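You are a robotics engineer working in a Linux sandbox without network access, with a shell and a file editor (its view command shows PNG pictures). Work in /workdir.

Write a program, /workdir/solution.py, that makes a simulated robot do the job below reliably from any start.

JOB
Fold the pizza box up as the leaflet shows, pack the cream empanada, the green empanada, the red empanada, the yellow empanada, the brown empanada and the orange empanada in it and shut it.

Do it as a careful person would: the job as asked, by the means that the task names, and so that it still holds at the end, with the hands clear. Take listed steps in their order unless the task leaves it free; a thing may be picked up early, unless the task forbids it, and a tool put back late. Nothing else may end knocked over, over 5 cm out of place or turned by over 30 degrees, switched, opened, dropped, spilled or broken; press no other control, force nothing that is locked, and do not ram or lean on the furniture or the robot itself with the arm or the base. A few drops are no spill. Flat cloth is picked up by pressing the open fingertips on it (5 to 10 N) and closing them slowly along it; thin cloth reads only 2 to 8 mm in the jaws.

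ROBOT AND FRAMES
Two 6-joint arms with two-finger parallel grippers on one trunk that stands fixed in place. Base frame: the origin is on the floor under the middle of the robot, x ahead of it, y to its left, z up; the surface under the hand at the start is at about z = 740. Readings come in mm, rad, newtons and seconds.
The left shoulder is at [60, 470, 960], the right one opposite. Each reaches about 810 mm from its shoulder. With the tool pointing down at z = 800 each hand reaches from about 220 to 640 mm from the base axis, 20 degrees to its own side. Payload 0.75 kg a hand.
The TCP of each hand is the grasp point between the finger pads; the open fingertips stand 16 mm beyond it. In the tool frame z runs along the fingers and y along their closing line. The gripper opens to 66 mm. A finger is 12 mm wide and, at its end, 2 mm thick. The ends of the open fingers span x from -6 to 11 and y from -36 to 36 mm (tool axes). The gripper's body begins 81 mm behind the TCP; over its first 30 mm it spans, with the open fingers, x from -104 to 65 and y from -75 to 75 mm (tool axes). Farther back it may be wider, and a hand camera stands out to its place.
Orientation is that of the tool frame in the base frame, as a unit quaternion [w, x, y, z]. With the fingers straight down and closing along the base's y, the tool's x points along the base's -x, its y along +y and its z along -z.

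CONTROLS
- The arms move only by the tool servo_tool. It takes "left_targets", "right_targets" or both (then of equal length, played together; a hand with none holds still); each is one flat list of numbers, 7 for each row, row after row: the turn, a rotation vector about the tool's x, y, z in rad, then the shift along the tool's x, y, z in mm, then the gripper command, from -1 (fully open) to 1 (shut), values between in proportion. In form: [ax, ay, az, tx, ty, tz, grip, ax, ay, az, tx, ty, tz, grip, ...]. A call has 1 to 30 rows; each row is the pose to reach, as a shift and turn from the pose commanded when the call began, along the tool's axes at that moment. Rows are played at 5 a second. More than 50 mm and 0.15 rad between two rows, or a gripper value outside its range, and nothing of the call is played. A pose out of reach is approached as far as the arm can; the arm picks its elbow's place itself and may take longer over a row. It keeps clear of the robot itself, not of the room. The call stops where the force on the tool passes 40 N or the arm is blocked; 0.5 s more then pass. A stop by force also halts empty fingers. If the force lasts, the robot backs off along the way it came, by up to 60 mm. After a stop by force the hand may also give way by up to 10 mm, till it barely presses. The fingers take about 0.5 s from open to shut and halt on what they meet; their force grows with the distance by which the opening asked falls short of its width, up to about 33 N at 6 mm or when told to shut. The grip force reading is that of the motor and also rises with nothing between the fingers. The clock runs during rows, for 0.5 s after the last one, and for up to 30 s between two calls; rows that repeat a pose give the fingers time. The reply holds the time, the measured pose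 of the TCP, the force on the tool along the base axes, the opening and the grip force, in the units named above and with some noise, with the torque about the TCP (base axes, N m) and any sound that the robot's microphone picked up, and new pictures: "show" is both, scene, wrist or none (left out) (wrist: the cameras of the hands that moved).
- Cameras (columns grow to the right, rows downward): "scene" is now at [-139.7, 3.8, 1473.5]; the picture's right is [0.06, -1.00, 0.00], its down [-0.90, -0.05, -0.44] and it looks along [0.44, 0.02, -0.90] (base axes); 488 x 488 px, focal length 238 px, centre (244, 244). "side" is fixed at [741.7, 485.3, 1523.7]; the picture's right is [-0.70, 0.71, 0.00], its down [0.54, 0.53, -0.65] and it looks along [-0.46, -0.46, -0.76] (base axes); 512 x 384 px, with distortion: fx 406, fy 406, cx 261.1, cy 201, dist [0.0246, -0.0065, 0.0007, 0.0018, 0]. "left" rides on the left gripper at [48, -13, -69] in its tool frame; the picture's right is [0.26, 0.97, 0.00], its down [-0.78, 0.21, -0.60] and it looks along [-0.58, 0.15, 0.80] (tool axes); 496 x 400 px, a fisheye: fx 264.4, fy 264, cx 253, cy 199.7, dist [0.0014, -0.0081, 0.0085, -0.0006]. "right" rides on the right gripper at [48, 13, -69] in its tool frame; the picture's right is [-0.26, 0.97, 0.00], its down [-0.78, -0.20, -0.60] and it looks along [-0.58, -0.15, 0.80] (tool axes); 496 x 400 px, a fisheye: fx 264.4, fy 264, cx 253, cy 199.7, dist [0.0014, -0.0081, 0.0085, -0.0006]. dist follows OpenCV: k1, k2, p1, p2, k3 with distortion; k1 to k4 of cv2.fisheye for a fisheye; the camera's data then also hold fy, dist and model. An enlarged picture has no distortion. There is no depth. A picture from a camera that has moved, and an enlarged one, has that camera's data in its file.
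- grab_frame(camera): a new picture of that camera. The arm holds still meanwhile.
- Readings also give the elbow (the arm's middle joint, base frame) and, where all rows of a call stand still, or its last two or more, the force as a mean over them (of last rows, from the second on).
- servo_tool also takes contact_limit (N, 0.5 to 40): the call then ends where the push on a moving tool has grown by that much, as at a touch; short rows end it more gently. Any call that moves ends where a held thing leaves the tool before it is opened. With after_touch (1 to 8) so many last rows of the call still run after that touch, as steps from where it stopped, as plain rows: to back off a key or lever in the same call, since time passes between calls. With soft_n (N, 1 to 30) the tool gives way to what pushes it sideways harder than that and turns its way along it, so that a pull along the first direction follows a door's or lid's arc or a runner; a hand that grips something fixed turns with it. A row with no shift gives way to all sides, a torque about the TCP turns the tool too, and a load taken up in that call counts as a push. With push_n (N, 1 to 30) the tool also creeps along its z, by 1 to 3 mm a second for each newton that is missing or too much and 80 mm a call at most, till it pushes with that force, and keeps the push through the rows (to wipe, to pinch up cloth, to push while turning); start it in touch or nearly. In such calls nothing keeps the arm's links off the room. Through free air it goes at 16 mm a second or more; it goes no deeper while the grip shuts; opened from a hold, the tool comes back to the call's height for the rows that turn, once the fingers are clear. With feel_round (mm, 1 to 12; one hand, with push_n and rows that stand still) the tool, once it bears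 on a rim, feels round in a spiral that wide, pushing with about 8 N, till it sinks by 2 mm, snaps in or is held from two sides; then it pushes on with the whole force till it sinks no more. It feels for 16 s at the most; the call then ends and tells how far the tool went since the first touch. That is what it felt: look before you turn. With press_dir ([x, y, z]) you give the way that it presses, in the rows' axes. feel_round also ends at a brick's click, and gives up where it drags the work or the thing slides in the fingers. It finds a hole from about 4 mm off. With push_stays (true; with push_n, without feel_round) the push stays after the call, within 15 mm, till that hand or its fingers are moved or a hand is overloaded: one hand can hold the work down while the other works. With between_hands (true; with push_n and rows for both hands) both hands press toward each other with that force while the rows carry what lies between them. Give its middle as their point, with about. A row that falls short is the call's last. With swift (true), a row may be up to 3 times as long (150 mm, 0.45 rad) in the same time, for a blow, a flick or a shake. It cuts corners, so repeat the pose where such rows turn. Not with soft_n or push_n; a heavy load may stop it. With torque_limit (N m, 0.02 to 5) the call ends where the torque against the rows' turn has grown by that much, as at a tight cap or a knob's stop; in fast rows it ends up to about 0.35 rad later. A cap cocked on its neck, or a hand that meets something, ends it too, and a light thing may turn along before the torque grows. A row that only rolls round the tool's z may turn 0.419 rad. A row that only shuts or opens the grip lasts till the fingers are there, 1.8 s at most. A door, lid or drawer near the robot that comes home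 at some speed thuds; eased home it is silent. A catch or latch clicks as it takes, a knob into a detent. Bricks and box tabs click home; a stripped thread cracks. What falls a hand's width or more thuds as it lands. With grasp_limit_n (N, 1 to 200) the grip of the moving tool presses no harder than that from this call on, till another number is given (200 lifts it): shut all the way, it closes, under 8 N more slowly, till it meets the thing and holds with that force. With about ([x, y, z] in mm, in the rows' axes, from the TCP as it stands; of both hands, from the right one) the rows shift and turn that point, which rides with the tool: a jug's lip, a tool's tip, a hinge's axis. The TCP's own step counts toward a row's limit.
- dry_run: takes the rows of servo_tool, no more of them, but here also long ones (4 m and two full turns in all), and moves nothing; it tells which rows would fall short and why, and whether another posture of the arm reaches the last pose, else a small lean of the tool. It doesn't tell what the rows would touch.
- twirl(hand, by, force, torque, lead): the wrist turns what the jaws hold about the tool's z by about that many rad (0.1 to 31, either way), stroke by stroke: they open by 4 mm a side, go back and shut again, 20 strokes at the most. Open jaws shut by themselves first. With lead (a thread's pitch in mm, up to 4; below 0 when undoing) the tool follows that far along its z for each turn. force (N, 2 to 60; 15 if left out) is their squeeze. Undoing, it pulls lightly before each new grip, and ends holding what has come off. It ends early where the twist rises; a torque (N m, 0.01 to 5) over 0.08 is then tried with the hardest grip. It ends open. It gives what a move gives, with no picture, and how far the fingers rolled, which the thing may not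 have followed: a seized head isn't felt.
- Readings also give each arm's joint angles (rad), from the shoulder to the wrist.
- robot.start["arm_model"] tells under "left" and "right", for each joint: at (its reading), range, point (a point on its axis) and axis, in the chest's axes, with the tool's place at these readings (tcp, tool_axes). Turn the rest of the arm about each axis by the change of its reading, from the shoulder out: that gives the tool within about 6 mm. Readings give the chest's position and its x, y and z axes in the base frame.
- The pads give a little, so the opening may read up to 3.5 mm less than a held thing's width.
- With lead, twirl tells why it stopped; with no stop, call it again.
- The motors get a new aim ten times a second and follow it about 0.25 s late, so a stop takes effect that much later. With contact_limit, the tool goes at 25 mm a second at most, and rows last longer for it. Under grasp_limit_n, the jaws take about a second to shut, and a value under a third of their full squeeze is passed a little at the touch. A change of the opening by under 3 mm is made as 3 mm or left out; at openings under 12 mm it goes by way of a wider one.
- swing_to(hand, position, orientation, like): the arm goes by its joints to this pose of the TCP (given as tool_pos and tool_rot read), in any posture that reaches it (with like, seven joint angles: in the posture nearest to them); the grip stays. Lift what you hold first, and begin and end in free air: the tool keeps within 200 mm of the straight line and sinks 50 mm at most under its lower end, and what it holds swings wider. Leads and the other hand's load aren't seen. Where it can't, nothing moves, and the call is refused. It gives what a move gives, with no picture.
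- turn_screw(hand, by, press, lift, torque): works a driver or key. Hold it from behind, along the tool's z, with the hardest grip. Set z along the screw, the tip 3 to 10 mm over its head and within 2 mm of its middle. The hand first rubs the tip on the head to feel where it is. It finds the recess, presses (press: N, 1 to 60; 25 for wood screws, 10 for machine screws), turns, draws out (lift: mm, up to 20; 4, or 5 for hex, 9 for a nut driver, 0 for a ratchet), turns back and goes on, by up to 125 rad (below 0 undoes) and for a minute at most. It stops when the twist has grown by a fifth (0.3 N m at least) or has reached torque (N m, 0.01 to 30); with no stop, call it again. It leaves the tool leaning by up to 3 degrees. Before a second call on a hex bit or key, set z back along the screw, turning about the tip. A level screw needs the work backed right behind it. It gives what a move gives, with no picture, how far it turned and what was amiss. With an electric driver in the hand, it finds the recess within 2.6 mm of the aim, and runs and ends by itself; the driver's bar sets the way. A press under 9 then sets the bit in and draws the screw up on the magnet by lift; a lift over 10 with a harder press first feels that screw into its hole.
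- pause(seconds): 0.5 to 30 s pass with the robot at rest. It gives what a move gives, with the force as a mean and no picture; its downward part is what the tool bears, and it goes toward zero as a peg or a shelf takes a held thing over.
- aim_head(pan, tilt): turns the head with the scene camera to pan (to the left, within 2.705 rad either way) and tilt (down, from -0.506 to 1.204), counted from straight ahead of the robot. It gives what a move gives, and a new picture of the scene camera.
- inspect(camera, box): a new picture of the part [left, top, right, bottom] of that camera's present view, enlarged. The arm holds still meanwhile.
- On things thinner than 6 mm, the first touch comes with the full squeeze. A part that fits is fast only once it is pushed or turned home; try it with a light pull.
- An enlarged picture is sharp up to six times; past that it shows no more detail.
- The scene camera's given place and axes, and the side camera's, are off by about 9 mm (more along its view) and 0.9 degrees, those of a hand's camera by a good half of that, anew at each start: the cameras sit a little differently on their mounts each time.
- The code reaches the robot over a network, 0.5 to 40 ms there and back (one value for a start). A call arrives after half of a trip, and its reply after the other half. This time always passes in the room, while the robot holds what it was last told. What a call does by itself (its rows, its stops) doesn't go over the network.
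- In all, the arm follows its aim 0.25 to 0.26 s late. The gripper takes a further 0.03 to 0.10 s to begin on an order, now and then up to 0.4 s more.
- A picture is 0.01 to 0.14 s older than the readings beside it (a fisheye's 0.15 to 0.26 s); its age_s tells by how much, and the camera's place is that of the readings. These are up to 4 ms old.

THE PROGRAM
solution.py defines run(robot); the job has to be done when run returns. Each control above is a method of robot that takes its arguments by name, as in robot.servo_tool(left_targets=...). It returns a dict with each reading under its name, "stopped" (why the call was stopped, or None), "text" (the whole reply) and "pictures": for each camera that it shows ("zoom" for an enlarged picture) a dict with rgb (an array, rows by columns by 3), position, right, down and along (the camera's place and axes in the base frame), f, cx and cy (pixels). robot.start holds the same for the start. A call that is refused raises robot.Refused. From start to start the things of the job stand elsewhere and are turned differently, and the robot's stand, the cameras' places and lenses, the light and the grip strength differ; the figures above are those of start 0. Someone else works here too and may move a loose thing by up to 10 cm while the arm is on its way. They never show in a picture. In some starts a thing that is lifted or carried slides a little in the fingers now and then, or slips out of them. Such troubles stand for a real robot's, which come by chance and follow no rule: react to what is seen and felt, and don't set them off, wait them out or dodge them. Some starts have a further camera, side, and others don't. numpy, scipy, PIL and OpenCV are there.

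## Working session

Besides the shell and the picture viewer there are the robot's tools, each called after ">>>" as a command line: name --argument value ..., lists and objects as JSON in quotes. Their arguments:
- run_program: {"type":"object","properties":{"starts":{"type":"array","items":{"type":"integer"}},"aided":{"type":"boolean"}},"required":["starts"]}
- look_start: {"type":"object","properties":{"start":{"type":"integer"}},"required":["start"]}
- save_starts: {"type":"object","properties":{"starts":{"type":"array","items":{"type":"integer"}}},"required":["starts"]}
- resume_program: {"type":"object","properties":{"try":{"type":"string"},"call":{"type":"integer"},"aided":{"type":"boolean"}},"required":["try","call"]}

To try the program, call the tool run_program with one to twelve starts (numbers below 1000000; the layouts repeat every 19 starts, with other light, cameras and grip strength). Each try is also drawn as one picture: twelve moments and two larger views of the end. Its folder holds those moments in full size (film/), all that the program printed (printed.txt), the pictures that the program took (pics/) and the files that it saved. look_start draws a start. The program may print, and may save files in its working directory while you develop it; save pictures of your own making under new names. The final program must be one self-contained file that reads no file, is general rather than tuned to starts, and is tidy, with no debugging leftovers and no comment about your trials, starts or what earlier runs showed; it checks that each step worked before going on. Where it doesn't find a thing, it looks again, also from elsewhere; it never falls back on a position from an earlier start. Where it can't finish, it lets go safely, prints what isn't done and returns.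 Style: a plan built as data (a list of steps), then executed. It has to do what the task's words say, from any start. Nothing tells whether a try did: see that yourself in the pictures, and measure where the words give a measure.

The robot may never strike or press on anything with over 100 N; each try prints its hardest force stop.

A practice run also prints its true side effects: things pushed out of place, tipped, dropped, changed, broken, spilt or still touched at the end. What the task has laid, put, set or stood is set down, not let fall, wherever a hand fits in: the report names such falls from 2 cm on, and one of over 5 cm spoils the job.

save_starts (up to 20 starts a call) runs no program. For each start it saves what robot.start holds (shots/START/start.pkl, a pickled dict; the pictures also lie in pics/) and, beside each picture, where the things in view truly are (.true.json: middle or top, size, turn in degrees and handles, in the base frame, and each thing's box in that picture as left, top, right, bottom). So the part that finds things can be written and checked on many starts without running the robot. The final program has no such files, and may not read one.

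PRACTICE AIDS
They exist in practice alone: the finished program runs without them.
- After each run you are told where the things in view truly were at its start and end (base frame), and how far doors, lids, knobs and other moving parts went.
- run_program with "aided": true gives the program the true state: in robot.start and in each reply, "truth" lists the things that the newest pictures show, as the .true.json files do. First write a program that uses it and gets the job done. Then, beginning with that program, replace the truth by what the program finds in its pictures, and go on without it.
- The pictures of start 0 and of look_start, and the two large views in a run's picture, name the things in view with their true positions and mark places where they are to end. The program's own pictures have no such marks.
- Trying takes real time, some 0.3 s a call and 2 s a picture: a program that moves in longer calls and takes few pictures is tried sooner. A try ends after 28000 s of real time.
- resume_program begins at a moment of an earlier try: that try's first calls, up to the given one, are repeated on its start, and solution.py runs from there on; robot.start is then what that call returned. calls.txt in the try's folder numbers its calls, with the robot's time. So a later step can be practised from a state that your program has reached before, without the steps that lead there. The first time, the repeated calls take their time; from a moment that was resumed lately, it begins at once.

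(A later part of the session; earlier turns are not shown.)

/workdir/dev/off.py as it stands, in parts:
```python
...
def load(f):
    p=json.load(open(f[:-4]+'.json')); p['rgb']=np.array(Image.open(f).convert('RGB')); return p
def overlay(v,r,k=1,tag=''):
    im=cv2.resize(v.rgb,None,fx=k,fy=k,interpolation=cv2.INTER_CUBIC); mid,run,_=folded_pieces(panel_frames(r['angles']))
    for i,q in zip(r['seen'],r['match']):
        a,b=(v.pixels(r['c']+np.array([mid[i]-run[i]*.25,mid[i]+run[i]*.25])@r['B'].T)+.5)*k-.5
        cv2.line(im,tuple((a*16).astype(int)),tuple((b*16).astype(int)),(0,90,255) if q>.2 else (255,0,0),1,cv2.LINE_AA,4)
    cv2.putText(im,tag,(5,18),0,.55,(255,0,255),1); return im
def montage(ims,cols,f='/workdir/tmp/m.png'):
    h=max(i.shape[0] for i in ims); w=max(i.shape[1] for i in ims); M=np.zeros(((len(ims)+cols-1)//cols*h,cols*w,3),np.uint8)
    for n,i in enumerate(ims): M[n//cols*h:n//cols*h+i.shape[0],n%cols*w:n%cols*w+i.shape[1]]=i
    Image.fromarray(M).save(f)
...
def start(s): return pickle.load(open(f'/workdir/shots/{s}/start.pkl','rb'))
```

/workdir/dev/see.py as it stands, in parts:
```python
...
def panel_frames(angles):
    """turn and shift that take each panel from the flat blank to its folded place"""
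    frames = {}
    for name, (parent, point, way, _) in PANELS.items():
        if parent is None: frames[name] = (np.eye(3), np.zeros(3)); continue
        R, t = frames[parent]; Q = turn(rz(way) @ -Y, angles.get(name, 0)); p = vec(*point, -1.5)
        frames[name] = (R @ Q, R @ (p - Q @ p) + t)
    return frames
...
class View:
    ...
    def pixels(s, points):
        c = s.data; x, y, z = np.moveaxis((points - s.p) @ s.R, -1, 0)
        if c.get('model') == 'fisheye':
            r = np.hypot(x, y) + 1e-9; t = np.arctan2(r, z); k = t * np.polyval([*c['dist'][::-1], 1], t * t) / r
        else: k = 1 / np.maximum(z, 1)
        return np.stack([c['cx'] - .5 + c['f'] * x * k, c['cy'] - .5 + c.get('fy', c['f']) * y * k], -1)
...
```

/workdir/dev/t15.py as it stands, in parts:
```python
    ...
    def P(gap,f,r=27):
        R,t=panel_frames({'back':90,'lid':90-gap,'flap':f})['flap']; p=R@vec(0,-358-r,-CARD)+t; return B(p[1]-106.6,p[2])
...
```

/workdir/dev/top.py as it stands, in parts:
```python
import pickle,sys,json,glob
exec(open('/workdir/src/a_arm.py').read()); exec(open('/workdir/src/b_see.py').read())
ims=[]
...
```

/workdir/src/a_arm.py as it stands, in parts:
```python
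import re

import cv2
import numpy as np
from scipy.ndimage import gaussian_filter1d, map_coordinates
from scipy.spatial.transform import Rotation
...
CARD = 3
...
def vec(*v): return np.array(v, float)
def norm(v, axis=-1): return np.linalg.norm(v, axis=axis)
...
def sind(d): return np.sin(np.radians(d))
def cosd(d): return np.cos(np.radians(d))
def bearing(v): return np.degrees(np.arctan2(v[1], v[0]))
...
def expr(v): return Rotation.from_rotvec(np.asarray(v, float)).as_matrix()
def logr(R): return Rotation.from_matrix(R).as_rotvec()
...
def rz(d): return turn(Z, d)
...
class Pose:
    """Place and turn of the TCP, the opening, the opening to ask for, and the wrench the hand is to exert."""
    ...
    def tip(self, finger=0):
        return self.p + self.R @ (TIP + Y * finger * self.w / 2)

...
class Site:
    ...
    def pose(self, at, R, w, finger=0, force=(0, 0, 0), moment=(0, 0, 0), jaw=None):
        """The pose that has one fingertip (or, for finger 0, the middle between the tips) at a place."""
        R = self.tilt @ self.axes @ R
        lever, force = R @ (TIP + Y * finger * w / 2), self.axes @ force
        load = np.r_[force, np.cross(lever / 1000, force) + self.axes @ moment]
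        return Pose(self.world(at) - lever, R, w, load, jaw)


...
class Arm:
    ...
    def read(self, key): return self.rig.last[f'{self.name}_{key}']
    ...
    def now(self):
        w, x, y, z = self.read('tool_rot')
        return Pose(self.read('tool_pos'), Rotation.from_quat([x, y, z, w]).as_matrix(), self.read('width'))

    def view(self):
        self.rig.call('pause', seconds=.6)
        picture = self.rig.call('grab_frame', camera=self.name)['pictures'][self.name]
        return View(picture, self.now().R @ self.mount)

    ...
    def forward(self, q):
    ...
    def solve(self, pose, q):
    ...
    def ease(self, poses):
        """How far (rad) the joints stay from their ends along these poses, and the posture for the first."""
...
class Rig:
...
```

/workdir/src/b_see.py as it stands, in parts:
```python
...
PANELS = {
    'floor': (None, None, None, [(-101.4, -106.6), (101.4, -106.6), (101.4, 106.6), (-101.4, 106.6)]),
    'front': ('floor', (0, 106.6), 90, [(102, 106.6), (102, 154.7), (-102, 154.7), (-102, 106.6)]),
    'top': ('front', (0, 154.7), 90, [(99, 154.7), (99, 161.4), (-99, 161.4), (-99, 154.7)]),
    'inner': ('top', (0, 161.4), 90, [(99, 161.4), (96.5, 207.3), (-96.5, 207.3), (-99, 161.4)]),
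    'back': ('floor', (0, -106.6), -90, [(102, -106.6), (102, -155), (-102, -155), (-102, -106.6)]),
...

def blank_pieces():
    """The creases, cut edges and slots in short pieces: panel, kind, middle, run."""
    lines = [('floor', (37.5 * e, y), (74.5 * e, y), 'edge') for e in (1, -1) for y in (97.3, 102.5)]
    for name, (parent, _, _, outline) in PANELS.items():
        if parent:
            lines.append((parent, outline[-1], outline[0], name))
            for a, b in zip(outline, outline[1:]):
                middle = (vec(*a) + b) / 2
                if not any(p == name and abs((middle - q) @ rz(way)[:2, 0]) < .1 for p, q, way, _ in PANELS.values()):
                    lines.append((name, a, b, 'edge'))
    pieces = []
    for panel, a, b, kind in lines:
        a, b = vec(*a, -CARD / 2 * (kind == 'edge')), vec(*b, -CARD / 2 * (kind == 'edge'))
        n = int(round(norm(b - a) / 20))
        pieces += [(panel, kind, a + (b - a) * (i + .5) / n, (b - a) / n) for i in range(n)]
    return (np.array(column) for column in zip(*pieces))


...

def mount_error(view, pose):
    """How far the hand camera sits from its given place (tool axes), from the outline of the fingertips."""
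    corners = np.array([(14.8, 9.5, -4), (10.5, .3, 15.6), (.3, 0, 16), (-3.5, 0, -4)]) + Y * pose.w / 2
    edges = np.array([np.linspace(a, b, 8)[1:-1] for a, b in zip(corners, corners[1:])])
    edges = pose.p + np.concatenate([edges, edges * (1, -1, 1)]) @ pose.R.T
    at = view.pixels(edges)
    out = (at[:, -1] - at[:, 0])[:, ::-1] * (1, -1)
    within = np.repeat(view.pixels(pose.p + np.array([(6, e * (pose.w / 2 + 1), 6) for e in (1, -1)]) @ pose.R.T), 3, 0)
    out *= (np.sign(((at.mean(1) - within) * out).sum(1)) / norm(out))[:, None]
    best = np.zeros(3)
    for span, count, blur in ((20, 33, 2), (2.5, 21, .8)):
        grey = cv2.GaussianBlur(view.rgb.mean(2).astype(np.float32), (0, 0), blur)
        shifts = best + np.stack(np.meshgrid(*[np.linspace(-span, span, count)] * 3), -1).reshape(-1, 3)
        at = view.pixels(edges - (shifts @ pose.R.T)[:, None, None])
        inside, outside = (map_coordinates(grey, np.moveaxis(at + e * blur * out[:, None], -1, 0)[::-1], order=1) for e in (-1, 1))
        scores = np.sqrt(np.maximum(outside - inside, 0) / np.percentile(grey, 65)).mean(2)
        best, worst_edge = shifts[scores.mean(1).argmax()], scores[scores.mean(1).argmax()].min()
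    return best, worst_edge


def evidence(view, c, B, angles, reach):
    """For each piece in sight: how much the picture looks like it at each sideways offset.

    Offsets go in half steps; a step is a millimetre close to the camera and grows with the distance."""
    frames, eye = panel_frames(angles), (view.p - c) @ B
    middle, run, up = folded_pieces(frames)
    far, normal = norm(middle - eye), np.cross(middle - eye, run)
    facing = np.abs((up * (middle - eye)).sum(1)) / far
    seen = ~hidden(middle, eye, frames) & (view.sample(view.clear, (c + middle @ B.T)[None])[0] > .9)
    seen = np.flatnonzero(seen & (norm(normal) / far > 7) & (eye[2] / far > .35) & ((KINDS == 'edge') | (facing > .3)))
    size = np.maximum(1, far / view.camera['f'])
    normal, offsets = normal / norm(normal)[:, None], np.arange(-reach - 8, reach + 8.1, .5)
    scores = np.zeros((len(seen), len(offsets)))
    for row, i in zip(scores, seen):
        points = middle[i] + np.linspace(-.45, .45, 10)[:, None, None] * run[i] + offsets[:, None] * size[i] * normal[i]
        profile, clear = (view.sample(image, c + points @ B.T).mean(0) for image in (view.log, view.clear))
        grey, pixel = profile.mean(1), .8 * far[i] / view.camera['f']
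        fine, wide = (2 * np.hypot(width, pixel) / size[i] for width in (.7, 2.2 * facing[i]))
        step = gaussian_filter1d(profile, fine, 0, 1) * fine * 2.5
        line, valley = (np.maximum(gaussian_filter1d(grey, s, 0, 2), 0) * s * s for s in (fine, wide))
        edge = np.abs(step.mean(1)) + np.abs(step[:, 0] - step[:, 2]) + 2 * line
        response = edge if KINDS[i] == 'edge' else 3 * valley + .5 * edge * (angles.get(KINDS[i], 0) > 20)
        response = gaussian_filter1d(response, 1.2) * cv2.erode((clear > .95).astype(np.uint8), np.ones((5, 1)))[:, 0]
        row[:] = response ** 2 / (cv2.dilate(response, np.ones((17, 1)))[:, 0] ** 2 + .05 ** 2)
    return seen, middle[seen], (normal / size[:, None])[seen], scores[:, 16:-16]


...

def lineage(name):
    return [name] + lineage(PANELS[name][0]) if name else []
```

```bash
cd /workdir; cat > dev/cal.py <<'EOF'
exec(open('/workdir/dev/off.py').read())
class Fake:
    def __init__(s,n): s.start=start(n)
def data(runs,n):
    rig=Rig(Fake(n)); a=rig.right; v0=View(rig.last['pictures']['right']); P=a.now()
    Rc=P.R.T@v0.R; pc=(v0.p-P.p)@P.R; out=[]
    for run in runs:
        for f in sorted(glob.glob(f'/workdir/runs/{run}_start{n}/fit_*.pkl'),key=lambda f:int(re.findall(r'fit_(\d+)',f)[0])):
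            cam,p,args,r,T=pickle.load(open(f,'rb'))
            if r is None or r['match'].mean()<.4 or len(r['seen'])<50: continue
            b=T['pizza box']; k=int(re.findall(r'fit_(\d+)',f)[0])
            if b['n']!=k or b['tilt']: continue
            Rv=Rotation.from_matrix(np.array([cam[k] for k in ('right','down','along')]).T).as_matrix()
            R=Rv@Rc.T; pose=Pose(np.array(cam['position'])-R@pc,R,66)
            if norm(pose.tip()-args[3])>2: continue
            e,q=a.ease([pose]); 
            if q is None: continue
            _,_,J=a.forward(q); Q=rz(b['yaw']-180)@r['B'].T; c=vec(*b['centre'][:2],743)
            d=c+Q@(pose.p-r['c'])-pose.p
            out.append((run,k,q,J,R,pose.p,np.r_[d,np.degrees(logr(Q))],pc,r['doubt'][:6]))
    return out
if __name__=='__main__':
  for n,runs in ((7,('068','070','071')),(4,('069','070','071','072','073','074','086','088','091','095'))):
    D=data(runs,n); print('start',n,len(D)); Yv=np.array([d[6] for d in D]); print('mean',Yv.mean(0),'sd',Yv.std(0))
    S=vec(1000,1000,1000,57.3,57.3,57.3); W=1/vec(1,1,1,.4,.4,.4)
    def cols(d,kinds):
        _,_,q,J,R,p,_,pc,_=d; c=[]
        if 'o' in kinds: c.append(J*S[:,None]*.03)
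        if 'g' in kinds: c.append((J*J[2]*S[:,None])[:,1:5]*.1)
        if 's' in kinds: c.append((J*np.tanh(J[2]/.01)*S[:,None])[:,3:5]*.01)
        if 'm' in kinds: c.append(np.r_[np.cross(R.T,-R@pc).T,R*57.3]*.01)
        if 't' in kinds: c.append(np.r_[R,0*R]*3)
        if 'b' in kinds: c.append(np.r_[np.eye(3),0*R]*5)
        return np.hstack(c)
    for kinds in ('o','om','og','ogm','ogmt','ogsm','ogsmt','ogsmtb'):
        A=np.array([cols(d,kinds) for d in D]); w=np.ones(len(D))
        for it in range(8):
            M=(A*W[:,None]*w[:,None,None]).reshape(-1,A.shape[2]); y=(Yv*W*w[:,None]).ravel()
            x=np.linalg.solve(M.T@M+np.eye(M.shape[1]),M.T@y); res=Yv-A@x; w=1/np.sqrt(1+((res*W)**2).sum(1)/12)
        print(kinds,'mad',np.round(1.48*np.median(np.abs(res),0),2),'p95',np.percentile(np.abs(res),95,0),'x',x)
EOF
python3 dev/cal.py
```

```text
start 7 123
mean [ 1.8  1.7 -2.1  0.2  0.6  2.1] sd [3.1 3.4 2.9 0.4 0.7 0.4]
o mad [2.4 2.2 2.6 0.4 0.4 0.5] p95 [6.4 8.1 6.8 0.8 0.9 0.7] x [-0.   0.4 -0.4  0.3  0.3 -1.4]
om mad [2.2 2.1 2.5 0.4 0.6 0.5] p95 [5.7 6.9 6.6 0.7 0.9 0.7] x [-0.   0.4 -0.4  0.1  0.2 -0.8 -0.6 -0.2 -1.4]
og mad [2.2 2.  2.7 0.5 0.4 0.5] p95 [6.1 6.1 6.3 1.1 1.1 0.9] x [-0.1  0.7 -0.7  0.2  0.2 -1.4  0.2 -0.3 -2.6  2.1]
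ogm mad [1.9 2.3 2.8 0.3 0.4 0.5] p95 [5.7 5.7 6.1 1.  1.  0.8] x [-0.1  0.7 -0.7  0.1  0.2 -0.8  0.2 -0.3 -2.9  1.1 -0.5  0.2 -1.7]
ogmt mad [1.6 1.9 2.5 0.3 0.3 0.4] p95 [4.8 4.7 6.2 0.7 0.8 0.6] x [-0.1  0.6 -0.3  0.2 -0.4 -1.3  0.2 -0.5 -1.   1.2 -0.5  0.7 -0.5 -1.   0.1 -1.3]
ogsm mad [1.7 2.3 2.7 0.4 0.4 0.5] p95 [5.7 5.7 6.2 0.9 1.  0.8] x [-0.1  0.7 -0.7  0.1  0.1 -0.9  0.2 -0.4 -1.9  0.  -0.5  0.4 -0.5  0.4 -1.5]
ogsmt mad [1.6 1.9 2.5 0.3 0.3 0.4] p95 [4.8 4.8 6.2 0.7 0.8 0.6] x [-0.1  0.6 -0.3  0.2 -0.4 -1.3  0.2 -0.5 -1.3  0.7  0.1  0.2 -0.5  0.7 -0.5 -1.   0.1 -1.3]
ogsmtb mad [1.6 2.  2.5 0.3 0.3 0.4] p95 [4.4 4.5 6.  0.7 0.9 0.6] x [ 0.   0.4 -0.2  0.2 -0.4 -1.1  0.2 -0.5 -1.2  0.7  0.   0.1 -0.5  0.7 -0.4 -1.   0.1 -1.6  0.4 -0.3 -0.2]
start 4 216
mean [-1.8  1.3 -0.1  4.5  1.7 -2.2] sd [3.9 2.2 2.4 0.7 1.6 0.7]
o mad [2.6 2.2 1.3 0.6 0.9 0.4] p95 [6.  4.7 3.3 0.8 1.4 0.9] x [-1.2 -0.3  0.3  3.1 -0.5 -1.2]
om mad [2.6 1.8 1.1 0.4 0.5 0.5] p95 [6.2 4.1 3.2 0.8 1.1 0.7] x [-1.1 -0.2  0.2  2.8 -0.2 -1.6 -0.9 -1.6  2. ]
og mad [2.7 2.1 1.1 0.6 0.9 0.5] p95 [5.7 4.5 2.9 0.8 1.5 0.8] x [-1.2 -0.7  0.5  3.  -0.4 -1.2 -0.2  0.3 -1.7 -1. ]
ogm mad [2.5 1.7 1.2 0.4 0.5 0.5] p95 [5.9 3.9 2.9 0.8 1.2 0.7] x [-1.1 -0.5  0.3  2.7 -0.3 -1.6 -0.2  0.1 -1.2 -0.4 -1.  -1.5  2. ]
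ogmt mad [2.5 1.7 1.2 0.4 0.5 0.5] p95 [5.9 3.9 3.  0.8 1.2 0.7] x [-1.1 -0.6  0.4  2.7 -0.2 -0.8 -0.2  0.2 -1.3 -0.6 -1.  -1.5 -0.2  0.1 -0.4  0.2]
ogsm mad [2.5 1.6 1.2 0.4 0.5 0.4] p95 [5.9 3.9 3.  0.8 1.2 0.7] x [-1.1 -0.5  0.3  2.7 -0.2 -1.6 -0.2  0.1 -0.6 -0.1 -0.2 -0.1 -0.9 -1.6  2.1]
ogsmt mad [2.5 1.5 1.1 0.4 0.5 0.4] p95 [6.  3.8 3.  0.8 1.2 0.7] x [-1.1 -0.6  0.3  2.7 -0.2 -0.8 -0.2  0.2 -0.6 -0.1 -0.3 -0.1 -0.9 -1.5 -0.2  0.1 -0.4  0.3]
ogsmtb mad [1.6 1.  1.1 0.3 0.4 0.5] p95 [4.1 2.3 3.1 0.7 1.1 0.7] x [-0.8  0.2 -0.4  2.9 -0.1 -0.6  0.1 -0.2 -0.   0.6 -0.1 -0.2 -0.8 -1.3 -0.2 -0.2 -0.2 -0.3 -0.2 -1.3 -0.2]
```

```bash
cd /workdir; cat > dev/fits2.py <<'EOF'
exec(open('/workdir/dev/off.py').read())
ims=[]
for s in sys.argv[1:]:
    r_,n=s.split(':'); run=sorted(glob.glob(f'/workdir/runs/{r_}*'))[-1]
    cam,p,a,r,T=pickle.load(open(f'{run}/fit_{n}.pkl','rb')); v=View(cam); v.p=p
    ims.append(overlay(v,r,1,s+' %.2f '%r['match'].mean()+' '.join('%.0f'%r['angles'][k] for k in a[5])))
montage(ims,3)
EOF
ls runs/071_start7/fit_* | sed 's/.*fit_//' | sort -n | tr '\n' ' '; ls runs/091_start4/fit_* | sed 's/.*fit_//' | sort -n | tr '\n' ' '; ls runs/107*/fit*; a=$(ls runs/071_start7/fit_* | sed 's/.*fit_//;s/.pkl//' | sort -n | sed -n '20p;21p;50p' | sed 's/^/071_start7:/'); b=$(ls runs/091_start4/fit_* | sed 's/.*fit_//;s/.pkl//' | sort -n | sed -n '10p;17p' | sed 's/^/091:/'); python3 dev/fits2.py 108:1783 107:1783 105:1727 104:1728 $a $b
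```

```text
5.pkl 9.pkl 14.pkl 18.pkl 23.pkl 27.pkl 30.pkl 43.pkl 46.pkl 55.pkl 58.pkl 73.pkl 76.pkl 86.pkl 89.pkl 104.pkl 107.pkl 116.pkl 119.pkl 128.pkl 131.pkl 140.pkl 144.pkl 149.pkl 153.pkl 156.pkl 177.pkl 180.pkl 195.pkl 198.pkl 205.pkl 208.pkl 217.pkl 220.pkl 229.pkl 232.pkl 241.pkl 244.pkl 253.pkl 256.pkl 265.pkl 269.pkl 274.pkl 278.pkl 283.pkl 287.pkl 292.pkl 296.pkl 301.pkl 305.pkl 310.pkl 314.pkl 319.pkl 329.pkl 339.pkl 349.pkl 359.pkl 363.pkl 373.pkl 383.pkl 393.pkl 1218.pkl 1223.pkl 1227.pkl 1232.pkl 1236.pkl 1241.pkl 1245.pkl 1250.pkl 1254.pkl 1259.pkl 1263.pkl 1268.pkl 1272.pkl 1277.pkl 1281.pkl 1286.pkl 1290.pkl 1295.pkl 1299.pkl 1304.pkl runs/107_start4/fit_1783.pkl
```

View /workdir/tmp/m.png

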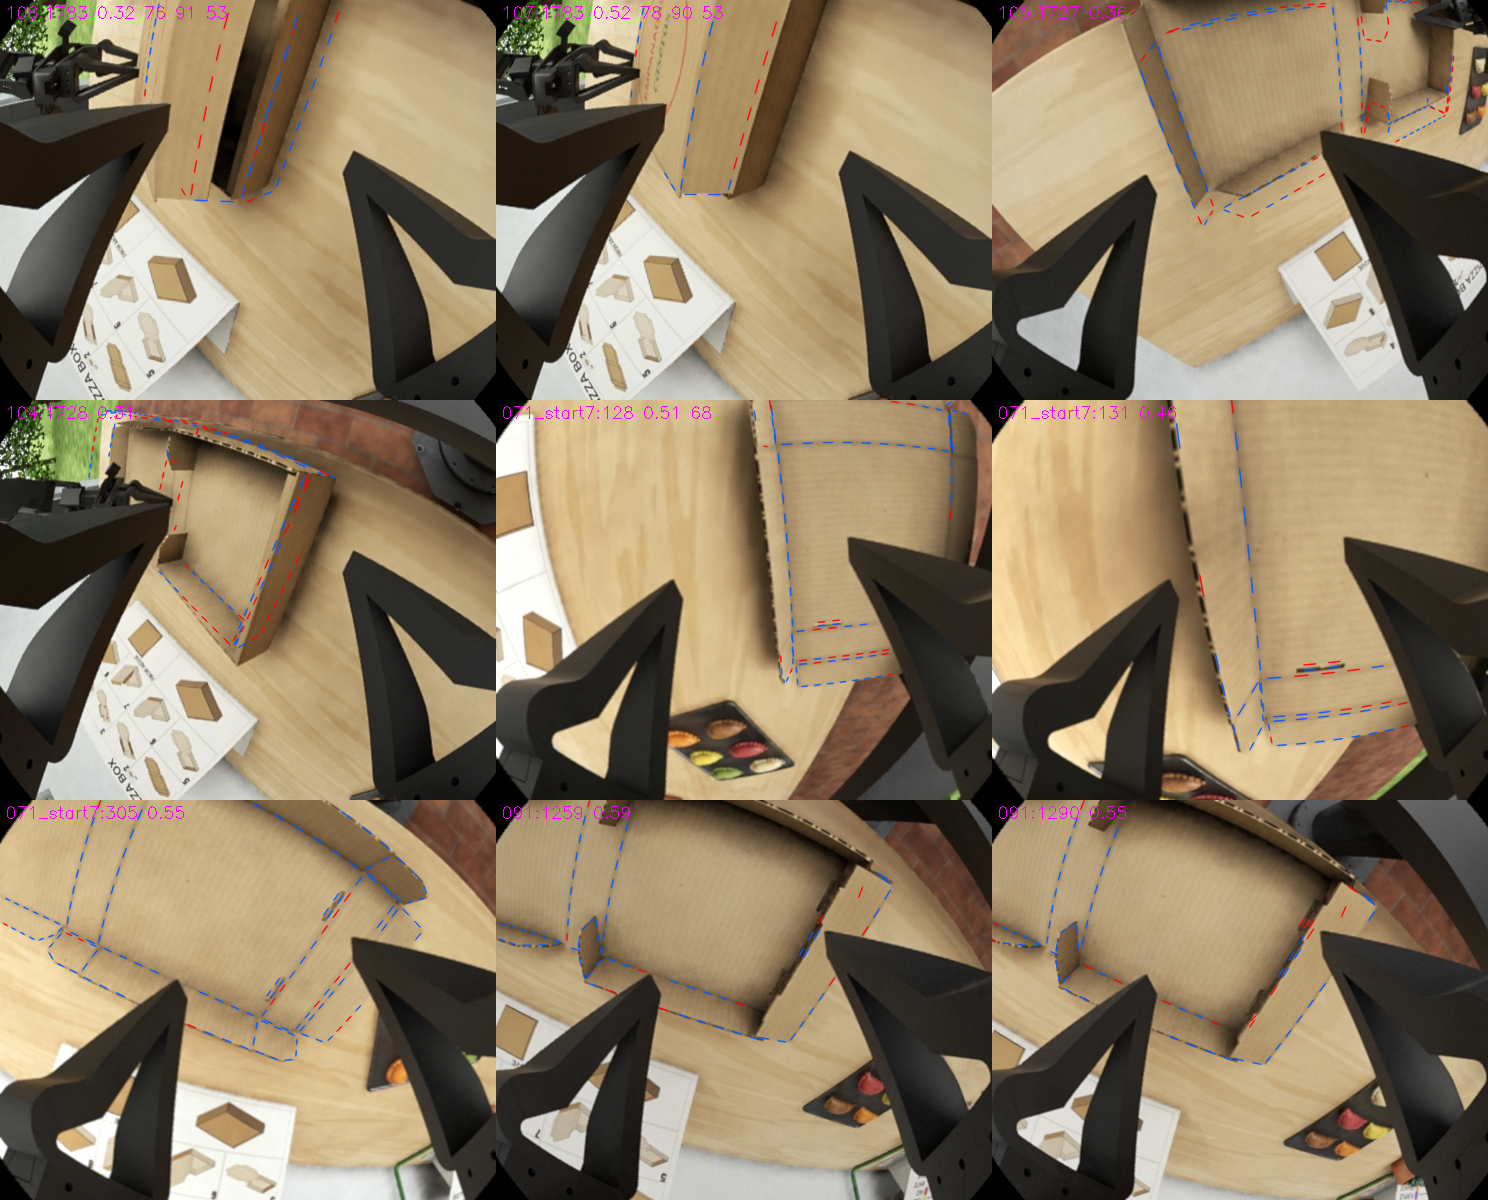

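```bash
cd /workdir; cat > /tmp/a.py <<'EOF'
exec(open('/workdir/dev/off.py').read())
TRUE = {'far side': 'left side', 'near side': 'right side', 'far wing': 'left lid wing', 'near wing': 'right lid wing', 'flap': 'lid flap', 'front': 'front wall', 'top': 'wall top', 'inner': 'inner wall', 'back': 'back wall', 'lid': 'lid',
        'far front ear': 'left front ear', 'near front ear': 'right front ear', 'far back ear': 'left back ear', 'near back ear': 'right back ear'}
for f in ('091_start4/fit_1259','071_start7/fit_305'):
    cam,p,a,r,T=pickle.load(open(f'/workdir/runs/{f}.pkl','rb')); v=View(cam); v.p=p; n=int(f.split('_')[-1])
    ang={k:T['pizza box '+m]['now'] for k,m in TRUE.items() if 'pizza box '+m in T}; F=panel_frames(ang)
    for k in PANELS:
        t=T.get('pizza box'+('' if k=='floor' else ' '+TRUE[k]))
        if t and t['n']==n:
            o=np.array(PANELS[k][3]); lo,hi=o.min(0),o.max(0); R,s=F[k]; out=[]
            for P in (np.array([(x,y,z) for x in (lo[0],hi[0]) for y in (lo[1],hi[1]) for z in (0,-3)]),np.array([(x,y,z) for x,y in o for z in (0,-3)])):
                u=v.pixels(r['c']+(P@R.T+s)@r['B'].T)+.5; out.append(np.r_[u.min(0),u.max(0)]-t['box'])
            print(k,t['box'],*out)
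    print(T['pizza box left side'])
EOF
python3 /tmp/a.py
```

```text
Traceback (most recent call last):
  File "/tmp/a.py", line 12, in <module>
    u=v.pixels(r['c']+(P@R.T+s)@r['B'].T)+.5; out.append(np.r_[u.min(0),u.max(0)]-t['box'])
                                                                                  ~^^^^^^^
KeyError: 'box'
```

```bash
cd /workdir; python3 - <<'EOF'
import pickle
for f in ('091_start4/fit_1259','104_start4/fit_1728'):
    cam,p,a,r,T=pickle.load(open(f'/workdir/runs/{f}.pkl','rb'))
    for k,t in T.items(): print(t if 'box' in t or 'side' in k else k)
EOF
```

```text
pizza box
empanada
{'name': 'pizza box inside', 'top': [379.0, -191.0, 743.0], 'size': [176.0, 176.0], 'yaw': -172.0, 'n': 1259}
baking sheet
pizza box front wall
pizza box wall top
pizza box inner wall
pizza box right front ear
pizza box left front ear
{'name': 'pizza box right side', 'centre': [275.0, -204.0, 766.0], 'moves': 'turns', 'axis': [-0.14, 0.99, 0.0], 'pivot': [278.0, -204.0, 741.0], 'now': 83.8, 'shut_open': [90.0, 0.0], 'n': 1259}
{'name': 'pizza box left side', 'centre': [481.0, -175.0, 766.0], 'moves': 'turns', 'axis': [0.14, -0.99, 0.0], 'pivot': [479.0, -175.0, 741.0], 'now': 83.8, 'shut_open': [90.0, 0.0], 'n': 1259}
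pizza box back wall
pizza box right back ear
pizza box right lid wing
pizza box lid
pizza box left back ear
pizza box lid flap
pizza box left lid wing
pizza box leaflet
pizza box
empanada
{'name': 'pizza box inside', 'top': [337.0, -220.0, 754.0], 'size': [176.0, 176.0], 'yaw': 179.0, 'n': 1728}
baking sheet
pizza box front wall
pizza box wall top
pizza box inner wall
pizza box right front ear
pizza box left front ear
{'name': 'pizza box right side', 'centre': [235.0, -217.0, 766.0], 'moves': 'turns', 'axis': [0.01, 1.0, 0.0], 'pivot': [235.0, -217.0, 741.0], 'now': 89.2, 'shut_open': [90.0, 0.0], 'n': 1718}
{'name': 'pizza box left side', 'centre': [439.0, -222.0, 777.0], 'moves': 'turns', 'axis': [-0.01, -0.99, -0.11], 'pivot': [439.0, -219.0, 753.0], 'now': 89.2, 'shut_open': [90.0, 0.0], 'n': 1724}
pizza box back wall
pizza box right back ear
pizza box right lid wing
pizza box lid
pizza box left back ear
pizza box lid flap
pizza box left lid wing
pizza box leaflet
```

```bash
cd /workdir; mkdir -p old; cp -r src old/src1; cp dev/hooks.py old/hooks1.py; python3 - <<'EOF'
s=open('src/b_see.py').read()
head=s[:s.index('def blank_pieces')]
mount=s[s.index('def mount_error'):s.index('def evidence')]
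new=head+'''def lineage(name):
    return [name] + lineage(PANELS[name][0]) if name else []


def blank_pieces():
    """The creases, cut edges and slots in short pieces: the panel of each, the one across it, its middle and its run."""
    lines = [('floor', 'floor', (37.5 * e, 100), (74.5 * e, 100)) for e in (1, -1)]
    for name, (parent, _, _, outline) in PANELS.items():
        if parent:
            lines.append((parent, name, outline[-1], outline[0]))
            for a, b in zip(outline, outline[1:]):
                middle = (vec(*a) + b) / 2
                if not any(p == name and abs((middle - q) @ rz(way)[:2, 0]) < .1 for p, q, way, _ in PANELS.values()):
                    lines.append((name, name, a, b))
    pieces = []
    for owner, other, a, b in lines:
        a, b = vec(*a, -CARD / 2), vec(*b, -CARD / 2)
        n = int(round(norm(b - a) / 12))
        pieces += [(owner, other, a + (b - a) * (i + .5) / n, (b - a) / n) for i in range(n)]
    return (np.array(column) for column in zip(*pieces))


OWNERS, OTHERS, MIDDLES, RUNS = blank_pieces()


def folded_pieces(frames):
    R, t = (np.array([frames[name][k] for name in OWNERS]) for k in (0, 1))
    return np.einsum('nij,nj->ni', R, MIDDLES) + t, np.einsum('nij,nj->ni', R, RUNS)


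def hidden(points, eye, frames):
    """Which of the pieces lie behind another panel."""
    result = np.zeros(len(points), bool)
    for name, (R, t) in frames.items():
        a, e = ((p - t) @ R + Z * CARD / 2 for p in (points, eye))
        k = a[:, 2] / (a[:, 2] - e[2] + 1e-9)
        outline = np.array(PANELS[name][3])
        run, to = np.roll(outline, -1, 0) - outline, (a + (e - a) * k[:, None])[:, None, :2] - outline
        side = run[:, 0] * to[..., 1] - run[:, 1] * to[..., 0]
        result |= (k * norm(e - a) > 2) & (k < 1) & ((side > 0).all(1) | (side < 0).all(1)) & (OWNERS != name) & (OTHERS != name)
    return result


# ---------------------------------------------------------------- pictures

WAYS = 16


def blurred(image, width):
    return cv2.GaussianBlur(image, (0, 0), width)


def disc(size):
    return cv2.getStructuringElement(cv2.MORPH_ELLIPSE, (size, size))


class View:
    def __init__(self, picture, shift=np.zeros(3)):
        self.camera, self.rgb = picture, np.ascontiguousarray(picture['rgb'])
        self.R = Rotation.from_matrix(np.array([picture[k] for k in ('right', 'down', 'along')]).T).as_matrix()
        self.p = np.array(picture['position'], float) + shift
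        self.log = np.log(self.rgb.astype(np.float32) + 16)

    def pixels(self, points):
        camera = self.camera
        x, y, z = np.moveaxis((points - self.p) @ self.R, -1, 0)
        if camera.get('model') == 'fisheye':
            r = np.hypot(x, y) + 1e-9
            t = np.arctan2(r, z)
            k = t * np.polyval([*camera['dist'][::-1], 1], np.minimum(t * t, 2)) / r
        else:
            k = 1 / np.maximum(z, 1)
        return np.stack([camera['cx'] + camera['f'] * x * k, camera['cy'] + camera.get('fy', camera['f']) * y * k], -1) - .5

    def sample(self, image, points):
        """What the image shows at these points of the room."""
        return cv2.remap(image, self.pixels(points).astype(np.float32), None, cv2.INTER_LINEAR)

    @functools.cached_property
    def lit(self):
        """Where the picture is not covered by the black robot."""
        light = blurred(self.rgb.max(2), 1)
        return cv2.morphologyEx((light > .42 * np.percentile(light, 70)).astype(np.float32), cv2.MORPH_CLOSE, disc(9))

    @functools.cached_property
    def lines(self):
        """How much each pixel looks like an edge or a crease: by tolerance (1, 2, 4, 8 and 16 pixels) and direction."""
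        grey, tint = self.log.mean(2), self.log[..., 0] - self.log[..., 2]
        steps = [np.gradient(blurred(image, width) - blurred(image, 3.5)) for image, width in ((grey * 3.5, .9), (tint * 4, 1.3))]
        dips = [[np.gradient(g) for g in np.gradient(blurred(grey, width) * width ** 2 * gain)] for width, gain in ((1.1, 7), (2.6, 3))]
        responses, (v, u) = [], np.mgrid[-12:13, -12:13]
        for way in np.arange(WAYS) * 180 / WAYS:
            s, c = cosd(way), -sind(way)
            kernel = np.exp(-(u * s - v * c) ** 2 / 60 - (u * c + v * s) ** 2 / .5)
            across = [s * dv + c * du for dv, du in steps] + [s * s * h[0][0] + 2 * s * c * h[0][1] + c * c * h[1][1] for h in dips]
            a, b, fine, wide = (cv2.filter2D(image.astype(np.float32), -1, kernel / kernel.sum()) for image in across)
            responses.append(np.maximum(np.abs(a) + np.abs(b), np.maximum(fine, wide)) ** 2)
        maps = [np.array(responses) / (blurred(cv2.dilate(np.max(responses, 0), disc(9)), 2) + .045 ** 2)]
        for size in (3, 3, 5, 9, 17):
            maps.append([blurred(cv2.dilate(np.minimum(image, 1), disc(size)), size / 5) for image in maps[-1]])
        return np.maximum(np.array(maps[1:]), .3 * (1 - self.lit))


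'''+mount+'''class Sketch:
    """The lines of the blank that one camera would see, were the blank at c with the axes B."""

    def __init__(self, view, c, B, angles, without=()):
        frames, eye = panel_frames(angles), (view.p - c) @ B
        middle, run = folded_pieces(frames)
        at, ahead = (view.pixels(c + p @ B.T) for p in (middle, middle + run))
        wanted = np.isin(OWNERS, [name for name in PANELS if not set(lineage(name)) & set(without)])
        self.seen = wanted & ~hidden(middle, eye, frames) & ((at > 4) & (at < vec(*view.lit.shape[::-1]) - 5)).all(1)
        self.view, self.B, self.angles, self.middle = view, B, angles, middle[self.seen]
        self.points, at, along = c + self.middle @ B.T, at[self.seen], (ahead - at)[self.seen]
        self.way = np.round(bearing(along.T) / 180 * WAYS).astype(int) % WAYS
        self.normal = along[:, ::-1] * (-1, 1) / norm(along)[:, None]
        self.scale = np.maximum(view.camera['f'] / norm(self.middle - eye), .7)
        to = at[:, None] - at
        alike = (np.abs(self.normal @ self.normal.T) > .95) * np.exp(-((to * self.normal).sum(2) / self.scale / 4) ** 2)
        crowd = (alike * np.maximum(1 - np.abs((to * along).sum(2)) / norm(along) ** 2, 0)).sum(0)
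        self.weight = np.minimum(norm(along) / self.scale / 12, 1) / crowd

    def read(self, at, tolerance):
        level = np.clip(np.round(np.log2(tolerance * self.scale)).astype(int), 0, 4)
        u, v = np.moveaxis(np.clip(np.round(at).astype(int), 0, np.array(self.view.lit.shape[::-1]) - 1), -1, 0)
        return self.view.lines[level, self.way, v, u]

    def merit(self):
        return self.weight @ (self.read(self.view.pixels(self.points), 1.2) - .33)

    def match(self):
        weight = self.weight * self.view.sample(self.view.lit, self.points[None])[0]
        return weight @ self.read(self.view.pixels(self.points), 1.2) / (weight.sum() + 3)

    def align(self, pivot, loose, sigma, spent, tries, tolerances):
        """Draws the most promising of the tried changes to the picture's lines; returns the one that ends best."""
        bends = np.array([(folded_pieces(panel_frames({**self.angles, name: self.angles.get(name, 0) + 1}))[0][self.seen]
                           - self.middle) @ self.B.T for name in loose]).reshape(len(loose), *self.points.shape)

        def pixels(changes):
            Q = Rotation.from_rotvec(changes[:, 3:6], degrees=True).as_matrix()
            return self.view.pixels((self.points - pivot + np.tensordot(changes[:, 6:], bends, 1)) @ Q.transpose(0, 2, 1)
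                                    + pivot + changes[:, None, :3])

        def merit(changes, tolerance):
            return self.read(pixels(changes), tolerance) @ self.weight - .4 * (((changes + spent) / sigma) ** 2).sum(1)
        J = ((pixels(np.eye(len(sigma))) - self.view.pixels(self.points)) * self.normal).sum(2) / self.scale
        tries = tries[np.argsort(-np.concatenate([merit(part, tolerances[0]) for part in np.array_split(tries, 8)]))[:40]]
        for tolerance in np.repeat(tolerances, 3):
            at = pixels(tries)
            low, middle, high = (self.read(at + self.normal * (e * tolerance * self.scale)[:, None], tolerance) ** 2 for e in (-1.3, 0, 1.3))
            weight = self.weight * (low + middle + high) / (low + middle + high + .3) / (tolerance ** 2 + 2)
            H = (J * weight[:, None]) @ J.T + np.diag(sigma ** -2.)
            pull = (weight * 1.6 * tolerance * (high - low) / (low + middle + high + .01)) @ J.T - (tries + spent) / sigma ** 2
            tries = tries + np.linalg.solve(H, pull[..., None])[..., 0]
        return tries[merit(tries, tolerances[-1]).argmax()]


def fit_blank(view, c, B, angles, pivot, spread, loose, without=(), count=1200):
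    """Moves and folds the model till it matches the picture.

    spread is the doubt in the pose (three shifts, three turns about the pivot), loose that in single creases."""
    sigma = vec(*spread, *loose.values())
    spent, tries = 0 * sigma, np.random.default_rng(0).normal(size=(count, len(sigma))) * sigma
    for tolerances in ((10, 5, 2.5, 1.2)[spread[0] < 8:], (2.5, 1.2)):
        change = Sketch(view, c, B, angles, without).align(pivot, loose, sigma, spent, tries, tolerances)
        spent, tries, Q = spent + change, tries[:16] / np.maximum(sigma, 4), expr(np.radians(change[3:6]))
        c, B = pivot + Q @ (c - pivot) + change[:3], Q @ B
        angles = {**angles, **{name: angles.get(name, 0) + more for name, more in zip(loose, change[6:])}}
    return c, B, angles
'''
open('src/b_see.py','w').write(new)
s=open('src/a_arm.py').read()
s=s.replace("import re\n","import functools\nimport re\n").replace("gaussian_filter1d, ","")
open('src/a_arm.py','w').write(s)
s=open('dev/off.py').read()
a=s.index('def overlay'); b=s.index('def montage')
s=s[:a]+'''def overlay(v,c,B,angles,tag=''):
    im=v.rgb.copy(); k=Sketch(v,c,B,angles); at=v.pixels(k.points); t=k.normal[:,::-1]*(1,-1)*2
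    for p,d,q in zip(at,t,k.read(at,1.2)): cv2.line(im,tuple(((p-d)*16).astype(int)),tuple(((p+d)*16).astype(int)),(0,90,255) if q>.33 else (255,0,0),1,cv2.LINE_AA,4)
    cv2.putText(im,tag+' %.2f'%k.match(),(5,18),0,.55,(255,0,255),1); return im
TRUE = {'far side': 'left side', 'near side': 'right side', 'far wing': 'left lid wing', 'near wing': 'right lid wing', 'flap': 'lid flap', 'front': 'front wall', 'top': 'wall top', 'inner': 'inner wall', 'back': 'back wall', 'lid': 'lid',
        'far front ear': 'left front ear', 'near front ear': 'right front ear', 'far back ear': 'left back ear', 'near back ear': 'right back ear'}
def trueangles(T): return {k:T['pizza box '+m]['now'] for k,m in TRUE.items() if 'pizza box '+m in T}
'''+s[b:]
open('dev/off.py','w').write(s)
EOF
cat > /tmp/a.py <<'EOF'
exec(open('/workdir/dev/off.py').read())
ims=[]
for s in sys.argv[1:]:
    r_,n=s.split(':'); run=sorted(glob.glob(f'/workdir/runs/{r_}*'))[-1]
    cam,p,a,r,T=pickle.load(open(f'{run}/fit_{n}.pkl','rb')); v=View(cam); v.p=p
    t=time.time(); L=v.lines; t1=time.time(); c,B,ang=fit_blank(v,*a[:4],(6,6,4,2,2,2),a[5]); print(t1-t,time.time()-t1)
    ims.append(overlay(v,c,B,ang,s+' '+' '.join('%.0f'%ang[k] for k in a[5])))
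    hsv=np.stack([L[0].argmax(0)*180//WAYS,np.full(L.shape[2:],255),L[0].max(0)*255],-1).astype(np.uint8); ims.append(cv2.cvtColor(hsv,cv2.COLOR_HSV2RGB))
montage(ims,4)
EOF
python3 /tmp/a.py 108:1783 107:1783 071_start7:128 071_start7:131 071_start7:305 091:1259
```

```text
0.7204391956329346 0.02495718002319336
0.5941243171691895 0.021054506301879883
0.556424617767334 0.03835296630859375
0.544203519821167 0.0245208740234375
0.6430330276489258 0.03701663017272949
0.551856279373169 0.03256964683532715
```

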